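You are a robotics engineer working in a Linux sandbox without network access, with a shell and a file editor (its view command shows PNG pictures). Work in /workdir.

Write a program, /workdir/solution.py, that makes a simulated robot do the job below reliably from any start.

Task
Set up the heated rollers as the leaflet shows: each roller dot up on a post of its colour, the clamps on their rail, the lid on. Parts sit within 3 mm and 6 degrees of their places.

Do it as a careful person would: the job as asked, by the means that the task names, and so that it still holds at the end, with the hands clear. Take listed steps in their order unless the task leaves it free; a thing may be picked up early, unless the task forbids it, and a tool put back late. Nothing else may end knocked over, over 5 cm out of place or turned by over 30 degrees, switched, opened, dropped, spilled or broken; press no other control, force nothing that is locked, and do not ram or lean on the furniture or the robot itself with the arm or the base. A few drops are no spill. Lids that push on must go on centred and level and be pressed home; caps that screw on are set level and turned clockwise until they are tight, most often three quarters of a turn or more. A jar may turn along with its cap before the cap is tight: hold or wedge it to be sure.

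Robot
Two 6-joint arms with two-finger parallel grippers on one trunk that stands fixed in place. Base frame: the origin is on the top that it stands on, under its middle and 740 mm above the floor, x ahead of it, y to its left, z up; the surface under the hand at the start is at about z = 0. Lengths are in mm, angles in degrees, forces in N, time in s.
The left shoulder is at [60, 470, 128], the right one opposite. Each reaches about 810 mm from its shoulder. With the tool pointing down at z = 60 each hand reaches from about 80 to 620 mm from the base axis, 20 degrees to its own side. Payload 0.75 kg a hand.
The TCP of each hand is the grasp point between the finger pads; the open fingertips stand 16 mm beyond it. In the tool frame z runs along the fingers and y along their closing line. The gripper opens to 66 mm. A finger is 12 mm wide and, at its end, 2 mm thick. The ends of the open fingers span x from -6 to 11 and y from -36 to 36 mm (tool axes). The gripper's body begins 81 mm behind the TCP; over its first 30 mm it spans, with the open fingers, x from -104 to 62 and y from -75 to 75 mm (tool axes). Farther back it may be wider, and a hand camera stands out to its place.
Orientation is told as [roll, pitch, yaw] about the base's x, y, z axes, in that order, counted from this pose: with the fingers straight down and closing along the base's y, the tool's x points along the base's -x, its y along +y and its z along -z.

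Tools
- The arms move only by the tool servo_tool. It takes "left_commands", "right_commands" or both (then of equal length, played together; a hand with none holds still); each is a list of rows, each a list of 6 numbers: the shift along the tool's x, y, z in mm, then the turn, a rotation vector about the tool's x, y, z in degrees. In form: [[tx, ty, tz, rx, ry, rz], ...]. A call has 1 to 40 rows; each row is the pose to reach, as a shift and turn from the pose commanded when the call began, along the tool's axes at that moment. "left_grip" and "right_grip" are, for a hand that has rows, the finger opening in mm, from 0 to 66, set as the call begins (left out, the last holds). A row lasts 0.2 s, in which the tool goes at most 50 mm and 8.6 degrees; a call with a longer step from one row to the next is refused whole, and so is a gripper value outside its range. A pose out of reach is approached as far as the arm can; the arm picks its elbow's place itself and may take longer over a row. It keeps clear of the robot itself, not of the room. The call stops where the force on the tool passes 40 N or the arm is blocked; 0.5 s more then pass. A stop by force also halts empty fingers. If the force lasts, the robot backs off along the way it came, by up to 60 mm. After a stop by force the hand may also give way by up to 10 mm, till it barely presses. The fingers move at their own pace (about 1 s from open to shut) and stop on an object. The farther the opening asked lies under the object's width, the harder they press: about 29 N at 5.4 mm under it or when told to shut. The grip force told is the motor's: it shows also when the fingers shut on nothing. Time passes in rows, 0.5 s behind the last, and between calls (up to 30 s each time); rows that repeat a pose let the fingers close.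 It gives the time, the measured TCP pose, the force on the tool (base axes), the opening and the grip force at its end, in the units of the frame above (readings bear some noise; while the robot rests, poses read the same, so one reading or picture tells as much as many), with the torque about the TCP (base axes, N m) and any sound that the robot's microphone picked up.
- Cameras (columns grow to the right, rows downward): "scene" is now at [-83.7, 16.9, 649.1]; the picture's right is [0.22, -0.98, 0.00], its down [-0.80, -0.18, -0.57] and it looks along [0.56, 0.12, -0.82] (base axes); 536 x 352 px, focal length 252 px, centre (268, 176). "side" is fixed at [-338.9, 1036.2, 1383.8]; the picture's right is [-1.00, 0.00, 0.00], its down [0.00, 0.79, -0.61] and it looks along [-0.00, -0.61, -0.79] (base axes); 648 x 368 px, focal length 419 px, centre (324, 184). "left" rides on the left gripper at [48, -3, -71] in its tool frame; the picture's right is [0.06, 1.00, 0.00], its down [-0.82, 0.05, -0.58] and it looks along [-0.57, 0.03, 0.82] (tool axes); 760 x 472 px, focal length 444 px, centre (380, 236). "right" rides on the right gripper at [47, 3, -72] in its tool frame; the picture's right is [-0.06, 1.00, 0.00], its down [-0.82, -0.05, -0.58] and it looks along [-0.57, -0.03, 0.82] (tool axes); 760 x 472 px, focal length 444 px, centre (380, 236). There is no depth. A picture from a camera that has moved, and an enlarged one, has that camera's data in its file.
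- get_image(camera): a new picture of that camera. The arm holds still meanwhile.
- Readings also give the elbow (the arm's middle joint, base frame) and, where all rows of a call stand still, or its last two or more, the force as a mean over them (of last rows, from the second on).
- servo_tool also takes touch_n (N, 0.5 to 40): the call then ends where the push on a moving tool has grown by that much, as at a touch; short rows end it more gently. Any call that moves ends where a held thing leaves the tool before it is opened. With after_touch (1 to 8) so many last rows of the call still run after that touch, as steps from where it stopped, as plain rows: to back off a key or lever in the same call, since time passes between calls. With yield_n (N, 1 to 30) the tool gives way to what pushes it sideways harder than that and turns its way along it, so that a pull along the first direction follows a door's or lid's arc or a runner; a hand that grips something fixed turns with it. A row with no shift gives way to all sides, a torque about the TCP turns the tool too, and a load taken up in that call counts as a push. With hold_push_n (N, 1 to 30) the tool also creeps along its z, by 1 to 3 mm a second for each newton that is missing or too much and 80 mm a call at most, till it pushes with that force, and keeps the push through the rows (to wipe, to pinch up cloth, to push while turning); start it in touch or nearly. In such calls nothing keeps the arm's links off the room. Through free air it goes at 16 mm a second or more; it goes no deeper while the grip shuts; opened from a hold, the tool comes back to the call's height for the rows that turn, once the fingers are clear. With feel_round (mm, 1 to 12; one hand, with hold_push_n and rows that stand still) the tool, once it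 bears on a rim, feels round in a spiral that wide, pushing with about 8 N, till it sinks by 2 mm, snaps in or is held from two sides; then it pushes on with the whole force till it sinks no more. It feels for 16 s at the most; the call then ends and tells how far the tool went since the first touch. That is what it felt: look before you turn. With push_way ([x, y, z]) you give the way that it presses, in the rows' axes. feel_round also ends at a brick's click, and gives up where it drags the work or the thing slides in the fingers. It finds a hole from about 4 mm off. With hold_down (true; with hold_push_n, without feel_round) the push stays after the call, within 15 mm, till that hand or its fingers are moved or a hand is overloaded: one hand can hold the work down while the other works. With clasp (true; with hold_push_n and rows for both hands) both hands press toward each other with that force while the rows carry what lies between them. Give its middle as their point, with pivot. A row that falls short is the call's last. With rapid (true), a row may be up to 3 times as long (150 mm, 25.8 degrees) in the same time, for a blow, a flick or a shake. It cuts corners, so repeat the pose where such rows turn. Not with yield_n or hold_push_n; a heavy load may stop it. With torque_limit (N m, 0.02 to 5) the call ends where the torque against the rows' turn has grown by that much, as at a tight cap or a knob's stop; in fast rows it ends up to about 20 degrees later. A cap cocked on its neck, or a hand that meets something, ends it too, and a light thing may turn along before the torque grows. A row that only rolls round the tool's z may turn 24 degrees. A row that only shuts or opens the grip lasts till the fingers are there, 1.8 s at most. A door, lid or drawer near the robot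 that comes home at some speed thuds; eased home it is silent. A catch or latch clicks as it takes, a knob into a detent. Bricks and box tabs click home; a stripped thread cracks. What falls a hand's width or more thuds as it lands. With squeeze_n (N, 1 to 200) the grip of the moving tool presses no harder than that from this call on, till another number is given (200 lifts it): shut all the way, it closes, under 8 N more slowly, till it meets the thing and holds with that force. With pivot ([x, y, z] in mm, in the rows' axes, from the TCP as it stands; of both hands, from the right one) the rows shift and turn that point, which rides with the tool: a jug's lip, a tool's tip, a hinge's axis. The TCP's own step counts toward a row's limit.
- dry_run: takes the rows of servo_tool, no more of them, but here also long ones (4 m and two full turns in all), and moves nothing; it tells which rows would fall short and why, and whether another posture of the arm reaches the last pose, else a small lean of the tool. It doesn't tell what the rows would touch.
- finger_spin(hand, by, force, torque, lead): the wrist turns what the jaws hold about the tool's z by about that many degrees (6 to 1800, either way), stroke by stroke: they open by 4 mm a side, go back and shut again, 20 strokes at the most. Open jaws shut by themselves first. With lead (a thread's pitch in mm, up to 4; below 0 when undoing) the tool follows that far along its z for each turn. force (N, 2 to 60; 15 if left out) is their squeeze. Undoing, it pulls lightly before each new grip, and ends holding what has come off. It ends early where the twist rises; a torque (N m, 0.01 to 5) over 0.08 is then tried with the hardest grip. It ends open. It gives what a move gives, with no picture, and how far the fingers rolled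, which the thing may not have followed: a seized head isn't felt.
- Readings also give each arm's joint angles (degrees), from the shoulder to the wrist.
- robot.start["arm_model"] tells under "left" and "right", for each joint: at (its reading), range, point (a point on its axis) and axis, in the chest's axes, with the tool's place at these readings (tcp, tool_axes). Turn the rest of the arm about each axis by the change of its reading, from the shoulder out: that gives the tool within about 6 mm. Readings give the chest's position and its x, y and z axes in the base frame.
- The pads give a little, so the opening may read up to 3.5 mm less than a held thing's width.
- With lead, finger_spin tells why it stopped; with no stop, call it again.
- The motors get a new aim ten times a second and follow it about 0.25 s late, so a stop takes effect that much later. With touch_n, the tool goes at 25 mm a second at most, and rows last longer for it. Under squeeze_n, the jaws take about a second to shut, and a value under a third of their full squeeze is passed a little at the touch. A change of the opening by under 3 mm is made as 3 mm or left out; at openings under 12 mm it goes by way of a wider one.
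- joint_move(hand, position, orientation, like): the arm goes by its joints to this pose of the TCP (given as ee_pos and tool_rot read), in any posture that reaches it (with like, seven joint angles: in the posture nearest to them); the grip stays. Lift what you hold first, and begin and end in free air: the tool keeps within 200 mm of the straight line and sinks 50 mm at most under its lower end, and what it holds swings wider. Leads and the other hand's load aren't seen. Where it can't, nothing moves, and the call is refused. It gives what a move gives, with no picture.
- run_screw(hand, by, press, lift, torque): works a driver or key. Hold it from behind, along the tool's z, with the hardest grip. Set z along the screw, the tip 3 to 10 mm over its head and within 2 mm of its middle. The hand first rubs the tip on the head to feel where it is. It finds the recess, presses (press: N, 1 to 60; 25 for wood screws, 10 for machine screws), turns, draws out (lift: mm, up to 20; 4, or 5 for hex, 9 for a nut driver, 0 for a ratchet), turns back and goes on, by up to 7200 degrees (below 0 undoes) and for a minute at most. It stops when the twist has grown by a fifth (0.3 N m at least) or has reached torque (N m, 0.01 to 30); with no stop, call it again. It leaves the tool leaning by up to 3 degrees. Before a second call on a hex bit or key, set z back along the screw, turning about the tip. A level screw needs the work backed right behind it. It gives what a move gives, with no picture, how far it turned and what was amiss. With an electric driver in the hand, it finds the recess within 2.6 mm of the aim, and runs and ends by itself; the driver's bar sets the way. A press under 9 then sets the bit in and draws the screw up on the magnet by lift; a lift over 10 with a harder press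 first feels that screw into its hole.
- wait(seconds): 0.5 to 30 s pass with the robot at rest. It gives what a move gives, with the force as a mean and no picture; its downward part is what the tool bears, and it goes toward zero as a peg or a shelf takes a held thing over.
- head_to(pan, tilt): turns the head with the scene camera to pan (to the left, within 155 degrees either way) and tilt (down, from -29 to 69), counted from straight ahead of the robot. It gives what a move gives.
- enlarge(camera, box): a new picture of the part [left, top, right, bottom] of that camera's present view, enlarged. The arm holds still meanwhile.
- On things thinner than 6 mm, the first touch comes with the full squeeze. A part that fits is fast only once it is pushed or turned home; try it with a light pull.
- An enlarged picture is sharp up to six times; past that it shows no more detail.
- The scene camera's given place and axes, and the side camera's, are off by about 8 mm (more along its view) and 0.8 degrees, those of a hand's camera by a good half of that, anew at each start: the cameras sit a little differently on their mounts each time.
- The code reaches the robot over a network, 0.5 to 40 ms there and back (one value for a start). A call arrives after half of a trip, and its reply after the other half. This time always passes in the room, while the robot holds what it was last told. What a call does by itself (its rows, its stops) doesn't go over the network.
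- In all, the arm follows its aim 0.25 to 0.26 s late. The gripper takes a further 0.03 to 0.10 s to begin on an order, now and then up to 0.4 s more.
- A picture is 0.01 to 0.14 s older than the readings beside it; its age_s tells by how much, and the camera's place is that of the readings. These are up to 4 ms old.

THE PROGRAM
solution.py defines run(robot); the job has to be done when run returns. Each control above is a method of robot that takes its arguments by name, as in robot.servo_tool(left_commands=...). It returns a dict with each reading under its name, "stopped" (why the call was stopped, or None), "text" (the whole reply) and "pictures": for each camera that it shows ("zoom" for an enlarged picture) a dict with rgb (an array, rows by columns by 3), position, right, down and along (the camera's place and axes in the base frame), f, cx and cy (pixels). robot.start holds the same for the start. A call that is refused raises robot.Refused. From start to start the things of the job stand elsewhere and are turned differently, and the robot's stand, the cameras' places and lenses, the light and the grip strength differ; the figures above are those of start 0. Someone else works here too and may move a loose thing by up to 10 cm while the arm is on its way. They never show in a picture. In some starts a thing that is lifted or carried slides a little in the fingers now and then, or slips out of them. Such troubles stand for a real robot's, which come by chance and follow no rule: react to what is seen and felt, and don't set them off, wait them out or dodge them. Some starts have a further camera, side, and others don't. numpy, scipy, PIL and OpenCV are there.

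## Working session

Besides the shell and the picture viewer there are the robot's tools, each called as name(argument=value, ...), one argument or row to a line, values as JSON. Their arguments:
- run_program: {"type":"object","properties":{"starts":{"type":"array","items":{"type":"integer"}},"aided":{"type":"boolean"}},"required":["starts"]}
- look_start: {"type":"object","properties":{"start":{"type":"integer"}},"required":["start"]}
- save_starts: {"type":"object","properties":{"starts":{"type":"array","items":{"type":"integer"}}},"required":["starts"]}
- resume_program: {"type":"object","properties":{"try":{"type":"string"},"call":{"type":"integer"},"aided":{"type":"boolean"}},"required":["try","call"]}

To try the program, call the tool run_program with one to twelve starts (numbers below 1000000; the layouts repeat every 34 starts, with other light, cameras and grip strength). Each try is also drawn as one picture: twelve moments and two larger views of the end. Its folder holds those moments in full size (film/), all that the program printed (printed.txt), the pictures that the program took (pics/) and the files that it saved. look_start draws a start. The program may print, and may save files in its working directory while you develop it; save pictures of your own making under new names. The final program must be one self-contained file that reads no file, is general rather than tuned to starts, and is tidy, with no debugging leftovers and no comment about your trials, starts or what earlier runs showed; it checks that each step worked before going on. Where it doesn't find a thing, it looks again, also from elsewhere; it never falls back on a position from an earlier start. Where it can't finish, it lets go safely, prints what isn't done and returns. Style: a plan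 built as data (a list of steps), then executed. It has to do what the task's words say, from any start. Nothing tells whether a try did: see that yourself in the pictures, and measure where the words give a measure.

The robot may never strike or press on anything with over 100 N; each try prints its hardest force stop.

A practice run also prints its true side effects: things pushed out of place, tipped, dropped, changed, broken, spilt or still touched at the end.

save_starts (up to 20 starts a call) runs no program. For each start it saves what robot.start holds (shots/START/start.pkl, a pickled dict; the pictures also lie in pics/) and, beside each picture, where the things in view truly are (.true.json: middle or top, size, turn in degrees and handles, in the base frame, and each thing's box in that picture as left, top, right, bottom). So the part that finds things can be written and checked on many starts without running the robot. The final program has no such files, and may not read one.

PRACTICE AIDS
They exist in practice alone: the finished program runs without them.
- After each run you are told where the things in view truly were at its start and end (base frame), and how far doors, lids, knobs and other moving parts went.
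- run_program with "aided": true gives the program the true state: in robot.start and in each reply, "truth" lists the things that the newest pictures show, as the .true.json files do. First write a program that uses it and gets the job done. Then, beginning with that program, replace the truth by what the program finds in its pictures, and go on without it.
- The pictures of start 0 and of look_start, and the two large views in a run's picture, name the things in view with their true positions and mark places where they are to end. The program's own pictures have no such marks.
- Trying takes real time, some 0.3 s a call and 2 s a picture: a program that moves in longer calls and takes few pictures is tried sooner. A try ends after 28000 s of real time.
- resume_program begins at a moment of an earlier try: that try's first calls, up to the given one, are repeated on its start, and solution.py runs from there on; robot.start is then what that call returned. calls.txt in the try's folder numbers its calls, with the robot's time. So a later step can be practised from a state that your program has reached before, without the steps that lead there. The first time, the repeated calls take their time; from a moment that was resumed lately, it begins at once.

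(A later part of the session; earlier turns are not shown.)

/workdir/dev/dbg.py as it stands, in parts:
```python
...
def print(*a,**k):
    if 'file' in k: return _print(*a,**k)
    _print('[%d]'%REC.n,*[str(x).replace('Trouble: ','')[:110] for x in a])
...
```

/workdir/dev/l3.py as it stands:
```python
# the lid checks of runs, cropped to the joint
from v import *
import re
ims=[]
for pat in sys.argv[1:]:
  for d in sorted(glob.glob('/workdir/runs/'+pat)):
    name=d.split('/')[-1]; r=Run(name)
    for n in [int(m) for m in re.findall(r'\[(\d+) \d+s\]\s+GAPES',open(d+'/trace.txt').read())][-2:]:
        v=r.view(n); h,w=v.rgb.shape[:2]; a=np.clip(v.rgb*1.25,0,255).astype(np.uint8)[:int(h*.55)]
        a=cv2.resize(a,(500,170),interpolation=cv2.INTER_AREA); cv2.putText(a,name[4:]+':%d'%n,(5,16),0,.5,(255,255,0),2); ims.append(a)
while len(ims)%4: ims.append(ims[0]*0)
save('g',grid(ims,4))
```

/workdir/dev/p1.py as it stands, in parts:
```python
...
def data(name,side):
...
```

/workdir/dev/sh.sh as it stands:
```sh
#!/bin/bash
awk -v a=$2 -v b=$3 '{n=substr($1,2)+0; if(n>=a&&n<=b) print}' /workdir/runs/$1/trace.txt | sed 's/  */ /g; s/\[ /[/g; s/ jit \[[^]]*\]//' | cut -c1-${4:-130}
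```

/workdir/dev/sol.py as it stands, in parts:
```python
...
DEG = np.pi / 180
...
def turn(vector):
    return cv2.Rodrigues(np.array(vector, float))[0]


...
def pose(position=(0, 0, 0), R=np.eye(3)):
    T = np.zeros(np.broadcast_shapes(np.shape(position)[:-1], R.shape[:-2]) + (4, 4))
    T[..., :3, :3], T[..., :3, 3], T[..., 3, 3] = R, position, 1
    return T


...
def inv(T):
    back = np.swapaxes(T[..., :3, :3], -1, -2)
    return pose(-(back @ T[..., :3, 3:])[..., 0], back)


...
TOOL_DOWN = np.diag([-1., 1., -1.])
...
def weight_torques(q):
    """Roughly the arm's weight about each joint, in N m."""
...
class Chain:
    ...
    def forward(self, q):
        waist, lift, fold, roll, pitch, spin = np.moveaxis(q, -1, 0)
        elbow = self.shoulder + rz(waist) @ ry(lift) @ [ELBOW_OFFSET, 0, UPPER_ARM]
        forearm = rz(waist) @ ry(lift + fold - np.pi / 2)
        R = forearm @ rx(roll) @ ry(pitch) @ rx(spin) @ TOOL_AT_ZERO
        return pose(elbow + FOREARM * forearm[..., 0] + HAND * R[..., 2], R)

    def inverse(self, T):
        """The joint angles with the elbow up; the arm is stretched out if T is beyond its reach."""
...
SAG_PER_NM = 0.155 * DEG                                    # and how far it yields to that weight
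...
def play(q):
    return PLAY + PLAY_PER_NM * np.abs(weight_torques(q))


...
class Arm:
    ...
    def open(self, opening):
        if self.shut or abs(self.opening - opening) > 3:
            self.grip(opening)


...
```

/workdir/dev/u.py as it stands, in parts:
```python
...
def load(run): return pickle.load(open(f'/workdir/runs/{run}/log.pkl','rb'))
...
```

run_program(
  starts=[28,29,62,63,54,55,56,57,58,59,60,61],
  aided=false,
)

```text
start 28: the program ran to its end; ended at 794 s after 477 calls; force stops 0; side effects: none; picture: runs/039_start28/film.png
truly, at the start (base frame, mm): roller heater middle [338.0, -19.0, 47.0], turned -161.0 degrees; large purple hair roller middle [281.0, -185.0, 35.0], turned 90.0 degrees; large purple hair roller middle [397.0, -235.0, 35.0], turned 90.0 degrees; large purple hair roller middle [339.0, -285.0, 35.0], turned 90.0 degrees; large purple hair roller middle [455.0, -335.0, 35.0], turned 90.0 degrees; medium pink hair roller middle [455.0, -185.0, 35.0], turned 90.0 degrees; medium pink hair roller middle [339.0, -235.0, 35.0], turned 90.0 degrees; medium pink hair roller middle [397.0, -285.0, 35.0], turned 90.0 degrees; medium pink hair roller middle [155.0, -352.0, 31.0], turned 73.0 degrees; small teal hair roller middle [339.0, -185.0, 35.0], turned 90.0 degrees; small teal hair roller middle [455.0, -235.0, 35.0], turned 90.0 degrees; small teal hair roller middle [88.0, -237.0, 31.0], turned 168.0 degrees; small teal hair roller middle [397.0, -335.0, 35.0], turned 90.0 degrees; small teal hair roller middle [397.0, -185.0, 35.0], turned 90.0 degrees; yellow roller clamp middle [168.0, -213.0, 19.0], turned 36.0 degrees; yellow roller clamp middle [339.0, -383.0, 23.0], turned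 -15.0 degrees
truly, at the end (base frame, mm): roller heater middle [337.0, -20.0, 47.0], turned -162.0 degrees; large purple hair roller middle [351.0, -61.0, 79.0], turned 79.0 degrees; large purple hair roller middle [301.0, -78.0, 79.0], turned 108.0 degrees; large purple hair roller middle [452.0, -28.0, 79.0], turned 110.0 degrees; large purple hair roller middle [401.0, -45.0, 79.0], turned 122.0 degrees; medium pink hair roller middle [338.0, -21.0, 79.0], turned 122.0 degrees; medium pink hair roller middle [389.0, -5.0, 79.0], turned 137.0 degrees; medium pink hair roller middle [439.0, 12.0, 79.0], turned -25.0 degrees; medium pink hair roller middle [288.0, -38.0, 79.0], turned -180.0 degrees; small teal hair roller middle [390.0, 38.0, 79.0], turned 107.0 degrees; small teal hair roller middle [430.0, 51.0, 79.0], turned 142.0 degrees; small teal hair roller middle [272.0, -2.0, 79.0], turned -113.0 degrees; small teal hair roller middle [311.0, 11.0, 79.0], turned 171.0 degrees; small teal hair roller middle [351.0, 25.0, 79.0], turned 105.0 degrees; yellow roller clamp middle [220.0, -9.0, 67.0], turned -162.0 degrees; yellow roller clamp middle [229.0, -40.0, 67.0], turned 18.0 degrees
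[332] the clamp part has turned in the fingers
[477] The rollers, the clamps and the lid are in place.
[477] calls 477 sim 794 real 940

start 29: the program ran to its end; ended at 880 s after 523 calls; force stops 0; side effects: none; picture: runs/039_start29/film.png
truly, at the start (base frame, mm): roller heater middle [346.0, 87.0, 47.0], turned -96.0 degrees; large purple hair roller middle [281.0, -185.0, 35.0], turned 90.0 degrees; large purple hair roller middle [397.0, -235.0, 35.0], turned 90.0 degrees; large purple hair roller middle [339.0, -285.0, 35.0], turned 90.0 degrees; large purple hair roller middle [455.0, -335.0, 35.0], turned 90.0 degrees; medium pink hair roller middle [455.0, -185.0, 35.0], turned 90.0 degrees; medium pink hair roller middle [339.0, -235.0, 35.0], turned 90.0 degrees; medium pink hair roller middle [397.0, -285.0, 35.0], turned 90.0 degrees; medium pink hair roller middle [168.0, -236.0, 31.0], turned 46.0 degrees; small teal hair roller middle [339.0, -185.0, 35.0], turned 90.0 degrees; small teal hair roller middle [455.0, -235.0, 35.0], turned 90.0 degrees; small teal hair roller middle [260.0, -295.0, 35.0], turned 123.0 degrees; small teal hair roller middle [397.0, -335.0, 35.0], turned 90.0 degrees; small teal hair roller middle [397.0, -185.0, 35.0], turned 90.0 degrees; yellow roller clamp middle [140.0, -366.0, 19.0], turned 55.0 degrees; yellow roller clamp middle [339.0, -383.0, 23.0], turned -15.0 degrees
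truly, at the end (base frame, mm): roller heater middle [346.0, 87.0, 47.0], turned -96.0 degrees; large purple hair roller middle [402.0, 187.0, 79.0], turned 114.0 degrees; large purple hair roller middle [396.0, 135.0, 79.0], turned 144.0 degrees; large purple hair roller middle [384.0, 29.0, 79.0], turned 113.0 degrees; large purple hair roller middle [390.0, 82.0, 79.0], turned 113.0 degrees; medium pink hair roller middle [348.0, 87.0, 79.0], turned 72.0 degrees; medium pink hair roller middle [354.0, 139.0, 79.0], turned 157.0 degrees; medium pink hair roller middle [360.0, 192.0, 79.0], turned 174.0 degrees; medium pink hair roller middle [342.0, 33.0, 79.0], turned 115.0 degrees; small teal hair roller middle [321.0, 200.0, 79.0], turned 143.0 degrees; small teal hair roller middle [316.0, 159.0, 79.0], turned 86.0 degrees; small teal hair roller middle [302.0, 34.0, 79.0], turned -140.0 degrees; small teal hair roller middle [307.0, 75.0, 79.0], turned 129.0 degrees; small teal hair roller middle [312.0, 117.0, 79.0], turned 98.0 degrees; yellow roller clamp middle [381.0, -26.0, 67.0], turned 84.0 degrees; yellow roller clamp middle [288.0, -16.0, 67.0], turned -97.0 degrees
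[104] the heater does not show where it was
[361] a teal roller is not where it was
[523] The rollers, the clamps and the lid are in place.
[523] calls 523 sim 880 real 1005

start 62: the program ran to its end; ended at 735 s after 437 calls; force stops 0; side effects: none; picture: runs/039_start62/film.png
truly, at the start (base frame, mm): roller heater middle [338.0, -19.0, 47.0], turned -161.0 degrees; large purple hair roller middle [281.0, -185.0, 35.0], turned 90.0 degrees; large purple hair roller middle [397.0, -235.0, 35.0], turned 90.0 degrees; large purple hair roller middle [339.0, -285.0, 35.0], turned 90.0 degrees; large purple hair roller middle [455.0, -335.0, 35.0], turned 90.0 degrees; medium pink hair roller middle [455.0, -185.0, 35.0], turned 90.0 degrees; medium pink hair roller middle [339.0, -235.0, 35.0], turned 90.0 degrees; medium pink hair roller middle [397.0, -285.0, 35.0], turned 90.0 degrees; medium pink hair roller middle [155.0, -352.0, 31.0], turned 73.0 degrees; small teal hair roller middle [339.0, -185.0, 35.0], turned 90.0 degrees; small teal hair roller middle [455.0, -235.0, 35.0], turned 90.0 degrees; small teal hair roller middle [88.0, -237.0, 31.0], turned 168.0 degrees; small teal hair roller middle [397.0, -335.0, 35.0], turned 90.0 degrees; small teal hair roller middle [397.0, -185.0, 35.0], turned 90.0 degrees; yellow roller clamp middle [168.0, -213.0, 19.0], turned 36.0 degrees; yellow roller clamp middle [339.0, -383.0, 23.0], turned -15.0 degrees
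truly, at the end (base frame, mm): roller heater middle [337.0, -20.0, 47.0], turned -161.0 degrees; large purple hair roller middle [351.0, -61.0, 79.0], turned 81.0 degrees; large purple hair roller middle [301.0, -79.0, 79.0], turned 107.0 degrees; large purple hair roller middle [452.0, -27.0, 79.0], turned 108.0 degrees; large purple hair roller middle [402.0, -44.0, 79.0], turned 124.0 degrees; medium pink hair roller middle [338.0, -22.0, 79.0], turned 123.0 degrees; medium pink hair roller middle [388.0, -4.0, 79.0], turned 138.0 degrees; medium pink hair roller middle [438.0, 13.0, 79.0], turned -25.0 degrees; medium pink hair roller middle [288.0, -39.0, 79.0], turned 167.0 degrees; small teal hair roller middle [389.0, 39.0, 79.0], turned 69.0 degrees; small teal hair roller middle [429.0, 52.0, 79.0], turned 139.0 degrees; small teal hair roller middle [271.0, -2.0, 79.0], turned -119.0 degrees; small teal hair roller middle [310.0, 11.0, 79.0], turned 154.0 degrees; small teal hair roller middle [350.0, 25.0, 79.0], turned 107.0 degrees; yellow roller clamp middle [219.0, -12.0, 67.0], turned 18.0 degrees; yellow roller clamp middle [229.0, -40.0, 67.0], turned 19.0 degrees
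[437] The rollers, the clamps and the lid are in place.
[437] calls 437 sim 735 real 871

start 63: the program ran to its end; ended at 877 s after 525 calls; force stops 0; side effects: none; picture: runs/039_start63/film.png
truly, at the start (base frame, mm): roller heater middle [346.0, 87.0, 47.0], turned -96.0 degrees; large purple hair roller middle [281.0, -185.0, 35.0], turned 90.0 degrees; large purple hair roller middle [397.0, -235.0, 35.0], turned 90.0 degrees; large purple hair roller middle [339.0, -285.0, 35.0], turned 90.0 degrees; large purple hair roller middle [455.0, -335.0, 35.0], turned 90.0 degrees; medium pink hair roller middle [455.0, -185.0, 35.0], turned 90.0 degrees; medium pink hair roller middle [339.0, -235.0, 35.0], turned 90.0 degrees; medium pink hair roller middle [397.0, -285.0, 35.0], turned 90.0 degrees; medium pink hair roller middle [168.0, -236.0, 31.0], turned 46.0 degrees; small teal hair roller middle [339.0, -185.0, 35.0], turned 90.0 degrees; small teal hair roller middle [455.0, -235.0, 35.0], turned 90.0 degrees; small teal hair roller middle [260.0, -295.0, 35.0], turned 123.0 degrees; small teal hair roller middle [397.0, -335.0, 35.0], turned 90.0 degrees; small teal hair roller middle [397.0, -185.0, 35.0], turned 90.0 degrees; yellow roller clamp middle [140.0, -366.0, 19.0], turned 55.0 degrees; yellow roller clamp middle [339.0, -383.0, 23.0], turned -15.0 degrees
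truly, at the end (base frame, mm): roller heater middle [346.0, 87.0, 47.0], turned -96.0 degrees; large purple hair roller middle [402.0, 187.0, 79.0], turned 115.0 degrees; large purple hair roller middle [384.0, 29.0, 79.0], turned 89.0 degrees; large purple hair roller middle [396.0, 134.0, 79.0], turned 162.0 degrees; large purple hair roller middle [390.0, 82.0, 79.0], turned 114.0 degrees; medium pink hair roller middle [348.0, 86.0, 79.0], turned 113.0 degrees; medium pink hair roller middle [354.0, 139.0, 79.0], turned 148.0 degrees; medium pink hair roller middle [360.0, 191.0, 79.0], turned 173.0 degrees; medium pink hair roller middle [343.0, 34.0, 79.0], turned 111.0 degrees; small teal hair roller middle [321.0, 200.0, 79.0], turned 142.0 degrees; small teal hair roller middle [316.0, 159.0, 79.0], turned 85.0 degrees; small teal hair roller middle [302.0, 34.0, 79.0], turned 56.0 degrees; small teal hair roller middle [307.0, 75.0, 79.0], turned 130.0 degrees; small teal hair roller middle [311.0, 118.0, 79.0], turned 98.0 degrees; yellow roller clamp middle [381.0, -26.0, 67.0], turned 84.0 degrees; yellow roller clamp middle [288.0, -16.0, 67.0], turned -96.0 degrees
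[110] the heater does not show where it was
[525] The rollers, the clamps and the lid are in place.
[525] calls 525 sim 877 real 988

start 54: the program ran to its end; ended at 674 s after 451 calls; force stops 0; side effects: none; picture: runs/039_start54/film.png
truly, at the start (base frame, mm): roller heater middle [272.0, 44.0, 47.0], turned -171.0 degrees; large purple hair roller middle [281.0, -185.0, 35.0], turned 90.0 degrees; large purple hair roller middle [397.0, -235.0, 35.0], turned 90.0 degrees; large purple hair roller middle [339.0, -285.0, 35.0], turned 90.0 degrees; large purple hair roller middle [455.0, -335.0, 35.0], turned 90.0 degrees; medium pink hair roller middle [455.0, -185.0, 35.0], turned 90.0 degrees; medium pink hair roller middle [339.0, -235.0, 35.0], turned 90.0 degrees; medium pink hair roller middle [397.0, -285.0, 35.0], turned 90.0 degrees; medium pink hair roller middle [228.0, -251.0, 31.0], turned 125.0 degrees; small teal hair roller middle [339.0, -185.0, 35.0], turned 90.0 degrees; small teal hair roller middle [455.0, -235.0, 35.0], turned 90.0 degrees; small teal hair roller middle [157.0, -387.0, 31.0], turned -49.0 degrees; small teal hair roller middle [397.0, -335.0, 35.0], turned 90.0 degrees; small teal hair roller middle [397.0, -185.0, 35.0], turned 90.0 degrees; yellow roller clamp middle [153.0, -240.0, 19.0], turned 131.0 degrees; yellow roller clamp middle [339.0, -383.0, 23.0], turned -15.0 degrees
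truly, at the end (base frame, mm): roller heater middle [272.0, 44.0, 47.0], turned -171.0 degrees; large purple hair roller middle [279.0, 1.0, 79.0], turned 100.0 degrees; large purple hair roller middle [227.0, -8.0, 79.0], turned 113.0 degrees; large purple hair roller middle [332.0, 8.0, 79.0], turned 131.0 degrees; large purple hair roller middle [384.0, 17.0, 79.0], turned 128.0 degrees; medium pink hair roller middle [378.0, 58.0, 79.0], turned 159.0 degrees; medium pink hair roller middle [325.0, 51.0, 79.0], turned 128.0 degrees; medium pink hair roller middle [273.0, 42.0, 79.0], turned 130.0 degrees; medium pink hair roller middle [220.0, 34.0, 79.0], turned 134.0 degrees; small teal hair roller middle [293.0, 86.0, 79.0], turned 97.0 degrees; small teal hair roller middle [375.0, 99.0, 79.0], turned 160.0 degrees; small teal hair roller middle [210.0, 73.0, 79.0], turned -71.0 degrees; small teal hair roller middle [252.0, 80.0, 79.0], turned 159.0 degrees; small teal hair roller middle [334.0, 93.0, 79.0], turned 113.0 degrees; yellow roller clamp middle [275.0, -59.0, 11.0], turned -142.0 degrees; yellow roller clamp middle [158.0, 75.0, 67.0], turned 9.0 degrees
[375] TEST DROP
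[402] no way is free from a clamp part to its place
[411] no way is free from a clamp part to its place
[419] no way is free from a clamp part to its place
[427] no way is free from a clamp part to its place
[435] no way is free from a clamp part to its place
[443] no way is free from a clamp part to its place
[451] no way is free from a clamp part to its place
[451] Not in place: clamp, lid.
[451] calls 451 sim 674 real 824

start 55: the program ran to its end; ended at 917 s after 535 calls; force stops 0; side effects: none; picture: runs/039_start55/film.png
truly, at the start (base frame, mm): roller heater middle [320.0, 91.0, 47.0], turned 35.0 degrees; large purple hair roller middle [281.0, -185.0, 35.0], turned 90.0 degrees; large purple hair roller middle [397.0, -235.0, 35.0], turned 90.0 degrees; large purple hair roller middle [339.0, -285.0, 35.0], turned 90.0 degrees; large purple hair roller middle [455.0, -335.0, 35.0], turned 90.0 degrees; medium pink hair roller middle [455.0, -185.0, 35.0], turned 90.0 degrees; medium pink hair roller middle [339.0, -235.0, 35.0], turned 90.0 degrees; medium pink hair roller middle [397.0, -285.0, 35.0], turned 90.0 degrees; medium pink hair roller middle [126.0, -198.0, 31.0], turned -14.0 degrees; small teal hair roller middle [339.0, -185.0, 35.0], turned 90.0 degrees; small teal hair roller middle [455.0, -235.0, 35.0], turned 90.0 degrees; small teal hair roller middle [182.0, -261.0, 31.0], turned 179.0 degrees; small teal hair roller middle [397.0, -335.0, 35.0], turned 90.0 degrees; small teal hair roller middle [397.0, -185.0, 35.0], turned 90.0 degrees; yellow roller clamp middle [215.0, -291.0, 19.0], turned 2.0 degrees; yellow roller clamp middle [339.0, -383.0, 23.0], turned -15.0 degrees
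truly, at the end (base frame, mm): roller heater middle [320.0, 91.0, 47.0], turned 35.0 degrees; large purple hair roller middle [294.0, 127.0, 79.0], turned 79.0 degrees; large purple hair roller middle [339.0, 158.0, 79.0], turned 140.0 degrees; large purple hair roller middle [208.0, 67.0, 79.0], turned 140.0 degrees; large purple hair roller middle [252.0, 98.0, 79.0], turned 139.0 degrees; medium pink hair roller middle [319.0, 93.0, 79.0], turned 97.0 degrees; medium pink hair roller middle [276.0, 63.0, 79.0], turned 124.0 degrees; medium pink hair roller middle [232.0, 33.0, 79.0], turned 141.0 degrees; medium pink hair roller middle [362.0, 123.0, 79.0], turned 19.0 degrees; small teal hair roller middle [320.0, 45.0, 79.0], turned 105.0 degrees; small teal hair roller middle [286.0, 21.0, 79.0], turned 125.0 degrees; small teal hair roller middle [389.0, 92.0, 79.0], turned -13.0 degrees; small teal hair roller middle [355.0, 69.0, 79.0], turned 94.0 degrees; small teal hair roller middle [252.0, -2.0, 79.0], turned 123.0 degrees; yellow roller clamp middle [400.0, 166.0, 67.0], turned 35.0 degrees; yellow roller clamp middle [383.0, 191.0, 67.0], turned -145.0 degrees
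[424] TEST DROP
[535] The rollers, the clamps and the lid are in place.
[535] calls 535 sim 917 real 974

start 56: the program ran to its end; ended at 958 s after 571 calls; force stops 0; side effects: none; picture: runs/039_start56/film.png
truly, at the start (base frame, mm): roller heater middle [338.0, 34.0, 47.0], turned 170.0 degrees; large purple hair roller middle [281.0, -185.0, 35.0], turned 90.0 degrees; large purple hair roller middle [397.0, -235.0, 35.0], turned 90.0 degrees; large purple hair roller middle [339.0, -285.0, 35.0], turned 90.0 degrees; large purple hair roller middle [455.0, -335.0, 35.0], turned 90.0 degrees; medium pink hair roller middle [455.0, -185.0, 35.0], turned 90.0 degrees; medium pink hair roller middle [339.0, -235.0, 35.0], turned 90.0 degrees; medium pink hair roller middle [397.0, -285.0, 35.0], turned 90.0 degrees; medium pink hair roller middle [145.0, -366.0, 31.0], turned 157.0 degrees; small teal hair roller middle [339.0, -185.0, 35.0], turned 90.0 degrees; small teal hair roller middle [455.0, -235.0, 35.0], turned 90.0 degrees; small teal hair roller middle [282.0, -246.0, 35.0], turned -140.0 degrees; small teal hair roller middle [397.0, -335.0, 35.0], turned 90.0 degrees; small teal hair roller middle [397.0, -185.0, 35.0], turned 90.0 degrees; yellow roller clamp middle [120.0, -206.0, 19.0], turned 128.0 degrees; yellow roller clamp middle [339.0, -383.0, 23.0], turned -15.0 degrees
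truly, at the end (base frame, mm): roller heater middle [337.0, 33.0, 47.0], turned 170.0 degrees; large purple hair roller middle [382.0, -18.0, 79.0], turned 95.0 degrees; large purple hair roller middle [330.0, -9.0, 79.0], turned 93.0 degrees; large purple hair roller middle [434.0, -28.0, 79.0], turned 114.0 degrees; large purple hair roller middle [278.0, -1.0, 79.0], turned 95.0 degrees; medium pink hair roller middle [442.0, 13.0, 79.0], turned 155.0 degrees; medium pink hair roller middle [390.0, 23.0, 79.0], turned 106.0 degrees; medium pink hair roller middle [337.0, 32.0, 79.0], turned 125.0 degrees; medium pink hair roller middle [285.0, 41.0, 79.0], turned -153.0 degrees; small teal hair roller middle [370.0, 67.0, 79.0], turned 96.0 degrees; small teal hair roller middle [452.0, 52.0, 79.0], turned 110.0 degrees; small teal hair roller middle [288.0, 81.0, 79.0], turned -164.0 degrees; small teal hair roller middle [329.0, 74.0, 79.0], turned 155.0 degrees; small teal hair roller middle [411.0, 59.0, 79.0], turned 112.0 degrees; yellow roller clamp middle [221.0, 5.0, 67.0], turned -10.0 degrees; yellow roller clamp middle [227.0, 38.0, 67.0], turned 170.0 degrees
[306] TEST DROP
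[364] TEST DROP
[393] the clamp part has turned in the fingers
[413] the clamp part has turned in the fingers
[571] The rollers, the clamps and the lid are in place.
[571] calls 571 sim 958 real 1116

start 57: the program ran to its end; ended at 972 s after 565 calls; force stops 0; side effects: none; picture: runs/039_start57/film.png
truly, at the start (base frame, mm): roller heater middle [334.0, 109.0, 47.0], turned -146.0 degrees; large purple hair roller middle [281.0, -185.0, 35.0], turned 90.0 degrees; large purple hair roller middle [397.0, -235.0, 35.0], turned 90.0 degrees; large purple hair roller middle [339.0, -285.0, 35.0], turned 90.0 degrees; large purple hair roller middle [455.0, -335.0, 35.0], turned 90.0 degrees; medium pink hair roller middle [455.0, -185.0, 35.0], turned 90.0 degrees; medium pink hair roller middle [339.0, -235.0, 35.0], turned 90.0 degrees; medium pink hair roller middle [397.0, -285.0, 35.0], turned 90.0 degrees; medium pink hair roller middle [172.0, -290.0, 31.0], turned -139.0 degrees; small teal hair roller middle [339.0, -185.0, 35.0], turned 90.0 degrees; small teal hair roller middle [455.0, -235.0, 35.0], turned 90.0 degrees; small teal hair roller middle [206.0, -413.0, 31.0], turned -24.0 degrees; small teal hair roller middle [397.0, -335.0, 35.0], turned 90.0 degrees; small teal hair roller middle [397.0, -185.0, 35.0], turned 90.0 degrees; yellow roller clamp middle [273.0, -382.0, 23.0], turned -121.0 degrees; yellow roller clamp middle [339.0, -383.0, 23.0], turned -15.0 degrees
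truly, at the end (base frame, mm): roller heater middle [334.0, 109.0, 47.0], turned -146.0 degrees; large purple hair roller middle [446.0, 132.0, 79.0], turned 124.0 degrees; large purple hair roller middle [315.0, 43.0, 79.0], turned 108.0 degrees; large purple hair roller middle [358.0, 72.0, 79.0], turned 107.0 degrees; large purple hair roller middle [403.0, 102.0, 79.0], turned 171.0 degrees; medium pink hair roller middle [291.0, 78.0, 79.0], turned 132.0 degrees; medium pink hair roller middle [378.0, 137.0, 79.0], turned 148.0 degrees; medium pink hair roller middle [423.0, 167.0, 79.0], turned 174.0 degrees; medium pink hair roller middle [335.0, 108.0, 79.0], turned 74.0 degrees; small teal hair roller middle [404.0, 203.0, 79.0], turned 150.0 degrees; small teal hair roller middle [300.0, 133.0, 79.0], turned 125.0 degrees; small teal hair roller middle [265.0, 109.0, 79.0], turned -125.0 degrees; small teal hair roller middle [334.0, 156.0, 79.0], turned -176.0 degrees; small teal hair roller middle [369.0, 179.0, 79.0], turned 134.0 degrees; yellow roller clamp middle [269.0, 10.0, 67.0], turned -146.0 degrees; yellow roller clamp middle [217.0, 88.0, 67.0], turned 34.0 degrees
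[391] TEST DROP
[462] TEST DROP
[565] The rollers, the clamps and the lid are in place.
[565] calls 565 sim 972 real 1074

start 58: the program ran to its end; ended at 795 s after 481 calls; force stops 0; side effects: none; picture: runs/039_start58/film.png
truly, at the start (base frame, mm): roller heater middle [329.0, 24.0, 47.0], turned -83.0 degrees; large purple hair roller middle [281.0, -185.0, 35.0], turned 90.0 degrees; large purple hair roller middle [397.0, -235.0, 35.0], turned 90.0 degrees; large purple hair roller middle [339.0, -285.0, 35.0], turned 90.0 degrees; large purple hair roller middle [455.0, -335.0, 35.0], turned 90.0 degrees; medium pink hair roller middle [455.0, -185.0, 35.0], turned 90.0 degrees; medium pink hair roller middle [339.0, -235.0, 35.0], turned 90.0 degrees; medium pink hair roller middle [397.0, -285.0, 35.0], turned 90.0 degrees; medium pink hair roller middle [201.0, -211.0, 31.0], turned -29.0 degrees; small teal hair roller middle [339.0, -185.0, 35.0], turned 90.0 degrees; small teal hair roller middle [455.0, -235.0, 35.0], turned 90.0 degrees; small teal hair roller middle [231.0, -283.0, 31.0], turned -89.0 degrees; small teal hair roller middle [397.0, -335.0, 35.0], turned 90.0 degrees; small teal hair roller middle [397.0, -185.0, 35.0], turned 90.0 degrees; yellow roller clamp middle [208.0, -410.0, 19.0], turned -7.0 degrees; yellow roller clamp middle [339.0, -383.0, 23.0], turned -15.0 degrees
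truly, at the end (base frame, mm): roller heater middle [328.0, 22.0, 47.0], turned -83.0 degrees; large purple hair roller middle [358.0, 134.0, 79.0], turned 126.0 degrees; large purple hair roller middle [378.0, -25.0, 79.0], turned 97.0 degrees; large purple hair roller middle [371.0, 28.0, 79.0], turned 113.0 degrees; large purple hair roller middle [365.0, 81.0, 79.0], turned 127.0 degrees; medium pink hair roller middle [337.0, -30.0, 79.0], turned 95.0 degrees; medium pink hair roller middle [323.0, 75.0, 79.0], turned 90.0 degrees; medium pink hair roller middle [330.0, 23.0, 79.0], turned 113.0 degrees; medium pink hair roller middle [316.0, 128.0, 79.0], turned 68.0 degrees; small teal hair roller middle [281.0, 85.0, 79.0], turned 95.0 degrees; small teal hair roller middle [276.0, 126.0, 79.0], turned 128.0 degrees; small teal hair roller middle [297.0, -39.0, 79.0], turned -128.0 degrees; small teal hair roller middle [292.0, 3.0, 79.0], turned 127.0 degrees; small teal hair roller middle [286.0, 43.0, 79.0], turned 106.0 degrees; yellow roller clamp middle [357.0, -83.0, 67.0], turned 98.0 degrees; yellow roller clamp middle [295.0, -92.0, 67.0], turned -83.0 degrees
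[378] TEST DROP
[481] The rollers, the clamps and the lid are in place.
[481] calls 481 sim 795 real 899

start 59: the program ran to its end; ended at 600 s after 422 calls; force stops 0; side effects: none; picture: runs/039_start59/film.png
truly, at the start (base frame, mm): roller heater middle [271.0, 5.0, 47.0], turned -155.0 degrees; large purple hair roller middle [281.0, -185.0, 35.0], turned 90.0 degrees; large purple hair roller middle [397.0, -235.0, 35.0], turned 90.0 degrees; large purple hair roller middle [339.0, -285.0, 35.0], turned 90.0 degrees; large purple hair roller middle [455.0, -335.0, 35.0], turned 90.0 degrees; medium pink hair roller middle [455.0, -185.0, 35.0], turned 90.0 degrees; medium pink hair roller middle [339.0, -235.0, 35.0], turned 90.0 degrees; medium pink hair roller middle [397.0, -285.0, 35.0], turned 90.0 degrees; medium pink hair roller middle [184.0, -300.0, 31.0], turned -129.0 degrees; small teal hair roller middle [339.0, -185.0, 35.0], turned 90.0 degrees; small teal hair roller middle [455.0, -235.0, 35.0], turned 90.0 degrees; small teal hair roller middle [281.0, -363.0, 35.0], turned 167.0 degrees; small teal hair roller middle [397.0, -335.0, 35.0], turned 90.0 degrees; small teal hair roller middle [397.0, -185.0, 35.0], turned 90.0 degrees; yellow roller clamp middle [253.0, -421.0, 21.0], turned 57.0 degrees; yellow roller clamp middle [339.0, -383.0, 23.0], turned -15.0 degrees
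truly, at the end (base frame, mm): roller heater middle [271.0, 5.0, 47.0], turned -155.0 degrees; large purple hair roller middle [338.0, -13.0, 79.0], turned 88.0 degrees; large purple hair roller middle [289.0, -35.0, 79.0], turned 114.0 degrees; large purple hair roller middle [241.0, -58.0, 79.0], turned 114.0 degrees; large purple hair roller middle [386.0, 9.0, 79.0], turned 127.0 degrees; medium pink hair roller middle [272.0, 3.0, 79.0], turned 118.0 degrees; medium pink hair roller middle [368.0, 47.0, 79.0], turned 130.0 degrees; medium pink hair roller middle [320.0, 25.0, 79.0], turned 146.0 degrees; medium pink hair roller middle [223.0, -19.0, 79.0], turned -44.0 degrees; small teal hair roller middle [242.0, 33.0, 79.0], turned 143.0 degrees; small teal hair roller middle [318.0, 68.0, 79.0], turned 134.0 degrees; small teal hair roller middle [355.0, 86.0, 79.0], turned 58.0 degrees; small teal hair roller middle [204.0, 16.0, 79.0], turned 175.0 degrees; small teal hair roller middle [280.0, 51.0, 79.0], turned 113.0 degrees; yellow roller clamp middle [153.0, 3.0, 67.0], turned -155.0 degrees; yellow roller clamp middle [166.0, -25.0, 67.0], turned 25.0 degrees
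[344] TEST DROP
[373] no way is free from a clamp part to its place
[382] no way is free from a clamp part to its place
[390] no way is free from a clamp part to its place
[398] no way is free from a clamp part to its place
[406] no way is free from a clamp part to its place
[414] no way is free from a clamp part to its place
[422] no way is free from a clamp part to its place
[422] Not in place: clamp, lid.
[422] calls 422 sim 600 real 730

start 60: the program ran to its end; ended at 917 s after 561 calls; force stops 0; side effects: none; picture: runs/039_start60/film.png
truly, at the start (base frame, mm): roller heater middle [272.0, 70.0, 47.0], turned 156.0 degrees; large purple hair roller middle [281.0, -185.0, 35.0], turned 90.0 degrees; large purple hair roller middle [397.0, -235.0, 35.0], turned 90.0 degrees; large purple hair roller middle [339.0, -285.0, 35.0], turned 90.0 degrees; large purple hair roller middle [455.0, -335.0, 35.0], turned 90.0 degrees; medium pink hair roller middle [455.0, -185.0, 35.0], turned 90.0 degrees; medium pink hair roller middle [339.0, -235.0, 35.0], turned 90.0 degrees; medium pink hair roller middle [397.0, -285.0, 35.0], turned 90.0 degrees; medium pink hair roller middle [142.0, -196.0, 31.0], turned -120.0 degrees; small teal hair roller middle [339.0, -185.0, 35.0], turned 90.0 degrees; small teal hair roller middle [455.0, -235.0, 35.0], turned 90.0 degrees; small teal hair roller middle [261.0, -231.0, 35.0], turned 54.0 degrees; small teal hair roller middle [397.0, -335.0, 35.0], turned 90.0 degrees; small teal hair roller middle [397.0, -185.0, 35.0], turned 90.0 degrees; yellow roller clamp middle [170.0, -395.0, 19.0], turned 116.0 degrees; yellow roller clamp middle [339.0, -383.0, 23.0], turned -15.0 degrees
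truly, at the end (base frame, mm): roller heater middle [271.0, 70.0, 47.0], turned 156.0 degrees; large purple hair roller middle [302.0, 8.0, 79.0], turned 81.0 degrees; large purple hair roller middle [253.0, 30.0, 79.0], turned 80.0 degrees; large purple hair roller middle [205.0, 52.0, 79.0], turned 79.0 degrees; large purple hair roller middle [350.0, -13.0, 79.0], turned 126.0 degrees; medium pink hair roller middle [319.0, 47.0, 79.0], turned 110.0 degrees; medium pink hair roller middle [367.0, 25.0, 79.0], turned 93.0 degrees; medium pink hair roller middle [271.0, 68.0, 79.0], turned 139.0 degrees; medium pink hair roller middle [222.0, 90.0, 79.0], turned -55.0 degrees; small teal hair roller middle [311.0, 94.0, 79.0], turned 80.0 degrees; small teal hair roller middle [387.0, 59.0, 79.0], turned 126.0 degrees; small teal hair roller middle [235.0, 128.0, 79.0], turned 15.0 degrees; small teal hair roller middle [273.0, 111.0, 79.0], turned 171.0 degrees; small teal hair roller middle [349.0, 77.0, 79.0], turned 96.0 degrees; yellow roller clamp middle [153.0, 73.0, 67.0], turned 156.0 degrees; yellow roller clamp middle [192.0, 158.0, 67.0], turned -24.0 degrees
[30] a purple roller is not where it was
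[314] TEST DROP
[374] TEST DROP
[390] the fingers do not get down round a clamp part
[459] no way is free from a clamp part to its place
[561] The rollers, the clamps and the lid are in place.
[561] calls 561 sim 917 real 995

start 61: the program ran to its end; ended at 676 s after 438 calls; force stops 0; side effects: none; picture: runs/039_start61/film.png
truly, at the start (base frame, mm): roller heater middle [309.0, 15.0, 47.0], turned 1.0 degrees; large purple hair roller middle [281.0, -185.0, 35.0], turned 90.0 degrees; large purple hair roller middle [397.0, -235.0, 35.0], turned 90.0 degrees; large purple hair roller middle [339.0, -285.0, 35.0], turned 90.0 degrees; large purple hair roller middle [455.0, -335.0, 35.0], turned 90.0 degrees; medium pink hair roller middle [455.0, -185.0, 35.0], turned 90.0 degrees; medium pink hair roller middle [339.0, -235.0, 35.0], turned 90.0 degrees; medium pink hair roller middle [397.0, -285.0, 35.0], turned 90.0 degrees; medium pink hair roller middle [260.0, -310.0, 35.0], turned -175.0 degrees; small teal hair roller middle [339.0, -185.0, 35.0], turned 90.0 degrees; small teal hair roller middle [455.0, -235.0, 35.0], turned 90.0 degrees; small teal hair roller middle [184.0, -220.0, 31.0], turned -60.0 degrees; small teal hair roller middle [397.0, -335.0, 35.0], turned 90.0 degrees; small teal hair roller middle [397.0, -185.0, 35.0], turned 90.0 degrees; yellow roller clamp middle [238.0, -384.0, 21.0], turned -19.0 degrees; yellow roller clamp middle [339.0, -383.0, 23.0], turned -15.0 degrees
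truly, at the end (base frame, mm): roller heater middle [309.0, 15.0, 47.0], turned 1.0 degrees; large purple hair roller middle [309.0, 59.0, 79.0], turned 62.0 degrees; large purple hair roller middle [362.0, 61.0, 79.0], turned 79.0 degrees; large purple hair roller middle [256.0, 58.0, 79.0], turned 106.0 degrees; large purple hair roller middle [203.0, 58.0, 79.0], turned 151.0 degrees; medium pink hair roller middle [310.0, 18.0, 79.0], turned 120.0 degrees; medium pink hair roller middle [256.0, 17.0, 79.0], turned 120.0 degrees; medium pink hair roller middle [203.0, 15.0, 79.0], turned 137.0 degrees; medium pink hair roller middle [362.0, 19.0, 79.0], turned 96.0 degrees; small teal hair roller middle [200.0, -25.0, 79.0], turned 120.0 degrees; small teal hair roller middle [367.0, -22.0, 79.0], turned 152.0 degrees; small teal hair roller middle [284.0, -24.0, 79.0], turned -104.0 degrees; small teal hair roller middle [325.0, -23.0, 79.0], turned 162.0 degrees; small teal hair roller middle [242.0, -24.0, 79.0], turned 135.0 degrees; yellow roller clamp middle [419.0, 3.0, 67.0], turned 1.0 degrees; yellow roller clamp middle [418.0, -28.0, 67.0], turned 1.0 degrees
[337] TEST DROP
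[438] The rollers, the clamps and the lid are in place.
[438] calls 438 sim 676 real 792
```

```bash
cd /workdir/dev; grep -n -E "PICK|PUT" ../runs/039_start28/trace.txt | tail -5 | cut -c1-130; sh sh.sh 039_start28 447 474 110 | grep -v -E "cover|PATH"; for n in 54 59 60; do grep SURVEY ../runs/039_start$n/trace.txt | tail -2 | head -1 | sed 's/  */ /g; s/array//g' | cut -c1-220; done; python l3.py '039_start2*' '039_start6[23]'
```

```text
552:[436 715s]  PICK ('lid', 0.0, 0.0) l at [453.3 441.8   2.4] lean 0 w 13.6
559:[444 730s]  PUT ('lid', 0.0, 0.0) table [150.3 179.  104.6] lean 0
567:[449 743s]  PICK ('lid', 0.0, 0.0) r at [150. 180.   0.] lean 45 w 13.6
572:[453 752s]  PICK ('lid', 0.0, 0.0) r at [149.5 181.2   2.1] lean 45 w 13.6
580:[463 765s]  PUT ('lid', 0.0, 0.0) home [337.  -21.9 142.4] lean 45
[447 740s] glide l z104 miss [0.1 0.1 2.7] rot [-0.1 -0.1 0. ] F [-0.7 2.5 9.4]
[448 741s] grip 37.6 -> 37.6 0.0
[449 743s] glide l z184 miss [-0.3 -0.9 3.8] rot [-0.2 -0. 0.1] F [-0.5 0.5 -1.9]
[449 743s] PICK ('lid', 0.0, 0.0) r at [150. 180. 0.] lean 45 w 13.6
[451 751s] travel r [224.1 -85.1 159.2] lean 60 q [48. -1. 126. 76. 48. -111.] miss [-0.8 0.2 -1. ]
[452 752s] grip 37.6 -> 37.4 0.0
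[453 752s] look r marks 1 found 1 heater 1 res 0.0/0.0 H [339.9 -20.9 -161.5]
[453 752s] fit lid agree 55 d [-0.6 1.2 2.1] [-0.1 -0.1 0.4] at [149.4 181.2 54.6]
[453 752s] PICK ('lid', 0.0, 0.0) r at [149.5 181.2 2.1] lean 45 w 13.6
[454 757s] glide r z126 miss [1. -1.4 6.5] rot [0.5 0.3 0.2] F [0.4 1.1 1.9]
[456 759s] glide r z108 miss [2.7 1.1 -0.8] rot [-0. -0.1 -0. ] F [0.6 0.6 1.1]
[457 760s] glide r z108 miss [1.4 0.2 -2.1] rot [-0.4 0. -0.1] F [1.5 3.5 0.2]
[458 761s] grip 0 -> 13.5 28.3
[459 764s] glide r z237 miss [3. 0.2 -3.8] rot [-1.1 -0.6 -0.2] F [-1.2 -9.4 -5.8]
[463 765s] fit lid agree 120 d [-0.7 1.4 0.9] [0. -0.2 -0.1] at [151.7 179.6 184.5]
[463 765s] PUT ('lid', 0.0, 0.0) home [337. -21.9 142.4] lean 45
[464 770s] travel r [337. -21.9 237.4] lean 45 q [71. 15. 81. -41. 60. 66.] miss [-0. 2.3 -17.4]
[465 771s] glide r z219 miss [0.6 0.7 -0. ] rot [0.1 -0.1 -0.1] F [1.8 5.5 -1.1]
[466 773s] glide r z194 miss [0.3 -0.7 1.8] rot [0.3 -0.3 0. ] F [0.2 1.4 -0.4]
[467 774s] glide r z164 miss [-0.3 0.5 2.7] rot [0. 0.1 0. ] F [0.3 -0.3 -0.9]
[468 778s] glide r z140 miss [1.9 -1.3 3.3] rot [0.6 -0.1 -0.3] F [-2.1 -6.4 0.2]
[469 779s] relax [338.3 -21.3 143.2] F [-1. 0.2 -1.7]
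[470 781s] grip 37.6 -> 37.5 0.0
[471 782s] glide r z194 miss [0.4 -0.2 1.9] rot [0.3 -0.2 0.1] F [0.7 0.2 -2.9]
[472 784s] travel r [156. -97.9 153.8] lean 20 q [85. -1. 108. -20. 62. 62.] miss [1.4 -0.7 0.7]
[473 784s] GAPES False [0. 0. 0. 0. 0. 0. 0. 0. 0. 0. 0. 0. 0. 0. 0.] depth 0.05
[474 788s] travel r [385.8 -164.2 141.7] lean 30 q [33. 12. 95. 29. 66. -85.] miss [-0.9 1. 0.4]
[443 670s] SURVEY H [ 269.4 43.1 -171.2] missing {} scene [ 0.5 0.3 3.2 -0.5 -0. -0. ] [('clamp', ([257.8, -69.9, 23.3])), ('lid', ([373.5, 303.2, -0. ]))]
[414 595s] SURVEY H [ 268.7 7.5 -154.9] missing {} scene [ 6. 3.7 11.1 -0.5 -0.1 0.2] [('clamp', ([294.7, -83.1, 23.3])), ('lid', ([331.4, 356.2, 0.2]))]
[469 749s] SURVEY H [269.6 69.7 155.9] missing {} scene [ 0.9 3.3 -16.3 0.4 -0.3 -0.3] [('clamp', ([293.5, -86.4, 23.3])), ('lid', ([339.3, 360.7, -0.1]))]
```

View /workdir/dev/g.png

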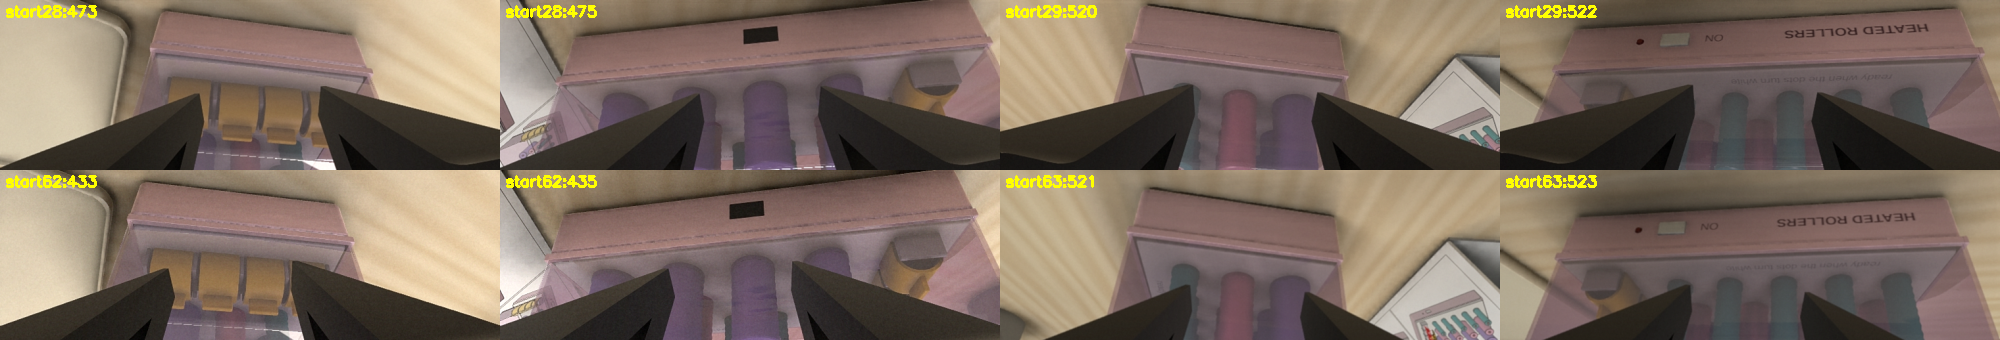

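```bash
cd /workdir/dev; for d in ../runs/039_*; do grep -A3 "PUT ('lid'.*home" $d/trace.txt | grep travel | sed 's/  */ /g' | cut -c1-120; done; python - <<'E'
from p1 import *
D,ch=data('039_start28','right')
log=pickle.load(open('/workdir/runs/039_start28/log.pkl','rb'))[0]
for d in D:
    if 454<=d['n']<=466: print(d['n'],len(d['Q'])-1,'q',(d['q']/DEG).round(),'slack',(d['Q'][-1]-d['q']+SAG_PER_NM*weight_torques(d['q']))/DEG,'play',(play(d['q'])/DEG)[1:3])
print(log[463][2]['text'][:400])
E
```

```text
[464 770s] travel r [337. -21.9 237.4] lean 45 q [ 71. 15. 81. -41. 60. 66.] miss [ -0. 2.3 -17.4]
[510 857s] travel l [348.1 84.7 240. ] lean 0 q [-54. 28. 48. 2. 105. 41.] miss [ 0.4 -0.7 -0.5]
[522 896s] travel l [324.1 93.9 240.1] lean 5 q [-52. 21. 58. -7. 101. -87.] miss [1.3 0.2 0.7]
[559 933s] travel l [338.2 35.3 238.6] lean 5 q [-60. 36. 34. 5. 105. -50.] miss [ 2.5 -1.7 -0.2]
[551 947s] travel l [337.5 108. 240.5] lean 0 q [-52. 20. 61. -0. 100. -84.] miss [ 2.1 1.5 -0. ]
[469 773s] travel l [333.1 19.3 240.4] lean 10 q [-55. 30. 44. -8. 99. 26.] miss [ 0.2 1.5 -0.1]
[549 894s] travel l [271.9 68.6 240.1] lean 0 q [-61. 19. 61. -2. 99. -37.] miss [ 0.5 -0.8 0.7]
[424 652s] travel l [307.6 12.8 239.5] lean 10 q [-64. 35. 36. 9. 106. -63.] miss [-0.4 0.3 2. ]
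[424 711s] travel r [336.9 -20.7 239.2] lean 45 q [ 72. 15. 81. -41. 60. 66.] miss [ -0.3 1.2 -11. ]
[511 853s] travel l [347.9 84.4 240.5] lean 0 q [-54. 28. 47. 2. 106. 41.] miss [0.2 0.5 2.4]
454 20 q [ 77.  38.  62.  30.  42. -45.] slack [ -1.68  15.42 -50.11  -8.46  43.58  21.54] play [0.65 0.47]
456 5 q [ 77.  40.  63.  30.  40. -47.] slack [ -1.42  15.18 -51.08  -9.68  44.66  22.82] play [0.65 0.47]
457 3 q [ 77.  40.  63.  30.  40. -47.] slack [ -1.37  14.52 -51.32  -9.42  44.54  22.97] play [0.65 0.47]
458 1 q [ 77.  40.  64.  31.  40. -47.] slack [ -1.4   14.43 -51.42  -9.74  44.55  22.97] play [0.65 0.47]
459 10 q [ 77.  40.  38.  20.  63. -31.] slack [ -2.43   5.95 -25.87   0.22  29.2   10.65] play [0.65 0.47]
464 21 q [ 71.  15.  81. -41.  60.  66.] slack [ -1.89  24.52 -69.26   5.64  44.58 -33.92] play [0.56 0.47]
465 4 q [ 71.  11.  89. -44.  54.  71.] slack [ -1.92  24.2  -70.08   9.88  44.67 -36.46] play [0.55 0.47]
466 4 q [ 71.  12.  93. -47.  51.  75.] slack [ -1.9   13.37 -48.52  13.05  36.5  -32.76] play [0.55 0.47]
time_s: 770.1
left_ee_pos: [316.8, 464.3, 278.1]
left_tool_rot: [2.7, 0.7, 0.3]
left_force: [0.2, -0.5, -2.2]
left_torque: [-0.04, -0.07, -0.07]
left_gripper_width: 37.6
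left_grasp_force: 0.0
left_joint angles: [3.3, -18.1, 0.0, 99.3, -2.7, 99.7, 3.1]
left_elbow: [23.0, 472.0, 432.0]
right_ee_pos: [331.7, -11.8, 224.9]
right_tool_rot: [-0.8, -44.9, 19.9]
right_force: [2.0, 5.7, -2.0]
right_torque:
```

```bash
cd /workdir/dev; cat > t3.py <<'E'
from p1 import *
def trace(name,side,a,b):
    log=pickle.load(open(f'/workdir/runs/{name}/log.pkl','rb'))[0]; _,ch=data(name,side)
    rd=lambda r: ch.inverse(pose(r[side+'_ee_pos'],Rotation.from_euler('xyz',r[side+'_tool_rot'],degrees=True).as_matrix()@TOOL_DOWN))
    C=None
    for n in range(b,a-1,-1):
        nm,k,r=log[n-1]
        if nm!='servo_tool' or side+'_commands' not in k: continue
        q=rd(r)
        if C is None: C=ch.forward(q-SAG_PER_NM*weight_torques(q))
        print(n,'q',(q/DEG).round(),'slack',((ch.inverse(C)-q+SAG_PER_NM*weight_torques(q))/DEG).round(1),'dz %.1f'%(C-ch.forward(q))[2,3],r[side+'_force'],[l[:90] for l in r['text'].split('\n') if not l.startswith(('left','right','time','chest','head'))])
        x=np.array(k[side+'_commands'][-1]); C=C@inv(pose(x[:3],turn(x[3:]*DEG)))
trace('039_start28','right',451,467); trace('039_start62','right',415,427)
E
python t3.py
```

```text
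467 q [ 72.  14.  95. -49.  48.  79.] slack [ 0. -0.  0.  0.  0. -0.] dz 12.1 [0.3, -0.3, -0.9] []
466 q [ 71.  12.  93. -47.  51.  75.] slack [-0.5 -0.  -0.5  0.4  0.4 -0.5] dz 14.8 [0.2, 1.4, -0.4] []
465 q [ 71.  11.  89. -44.  54.  71.] slack [-0.5 -1.4 -0.3  0.   0.2 -0.2] dz 26.4 [1.8, 5.5, -1.1] []
464 q [ 71.  15.  81. -41.  60.  66.] slack [-0.5 -1.2 -0.5 -0.1  0.5 -0. ] dz 27.3 [2.0, 5.7, -2.0] []
459 q [ 77.  40.  38.  20.  63. -31.] slack [-0.7  0.8 -2.1  0.6  0.3  0.5] dz 25.0 [-1.2, -9.4, -5.8] []
458 q [ 77.  40.  64.  31.  40. -47.] slack [ 0.1 -0.6 -0.  -0.2  0.1  0.9] dz 26.0 [2.1, 4.4, 0.8] []
457 q [ 77.  40.  63.  30.  40. -47.] slack [ 0.1 -0.5  0.1  0.1  0.1  0.9] dz 24.6 [1.5, 3.5, 0.2] []
456 q [ 77.  40.  63.  30.  40. -47.] slack [ 0.1  0.5 -0.3 -0.3  0.4  0.9] dz 14.4 [0.6, 0.6, 1.1] []
454 q [ 77.  38.  62.  30.  42. -45.] slack [-0.2  1.1 -1.1 -0.4  0.6  0.8] dz 13.2 [0.4, 1.1, 1.9] []
452 q [  48.   -1.  126.   76.   48. -111.] slack [-0.4  0.1 -0.1  0.2  0.5  0.6] dz 8.4 [1.3, -1.1, 1.4] []
451 q [  48.   -1.  126.   76.   48. -111.] slack [-0.4  0.1 -0.1  0.2  0.6  0.6] dz 8.0 [0.6, 0.2, 1.1] []
427 q [ 71.  14.  96. -50.  47.  80.] slack [ 0.  0.  0. -0. -0.  0.] dz 12.1 [-0.5, 0.5, -0.1] []
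426 q [ 71.  12.  92. -46.  51.  75.] slack [-0.5  0.2  0.1 -0.5  0.   0.6] dz 11.1 [-0.3, -0.2, -0.2] []
425 q [ 72.  11.  89. -44.  54.  71.] slack [-0.5 -1.4  0.1 -0.5 -0.1  0.7] dz 25.1 [1.5, 5.6, -1.9] []
424 q [ 72.  15.  81. -41.  60.  66.] slack [-0.5 -1.5  0.  -0.4  0.3  0.6] dz 26.8 [1.3, 5.9, -0.2] []
420 q [ 77.  40.  39.  21.  62. -32.] slack [-0.6  0.4 -1.8  0.2  0.1  0.9] dz 27.3 [-2.4, -9.2, -5.2] []
419 q [ 77.  40.  64.  31.  40. -48.] slack [-0.1  0.4 -0.2 -0.2 -0.2  0.7] dz 16.4 [0.4, -2.3, 0.6] []
418 q [ 77.  40.  64.  31.  40. -47.] slack [-0.1  0.5 -0.2  0.2  0.   0.3] dz 15.0 [0.2, 1.2, 1.4] []
416 q [ 77.  38.  63.  29.  42. -45.] slack [-0.1  0.8 -0.6  0.2  0.   0.4] dz 14.6 [0.6, 0.7, 1.5] []
```

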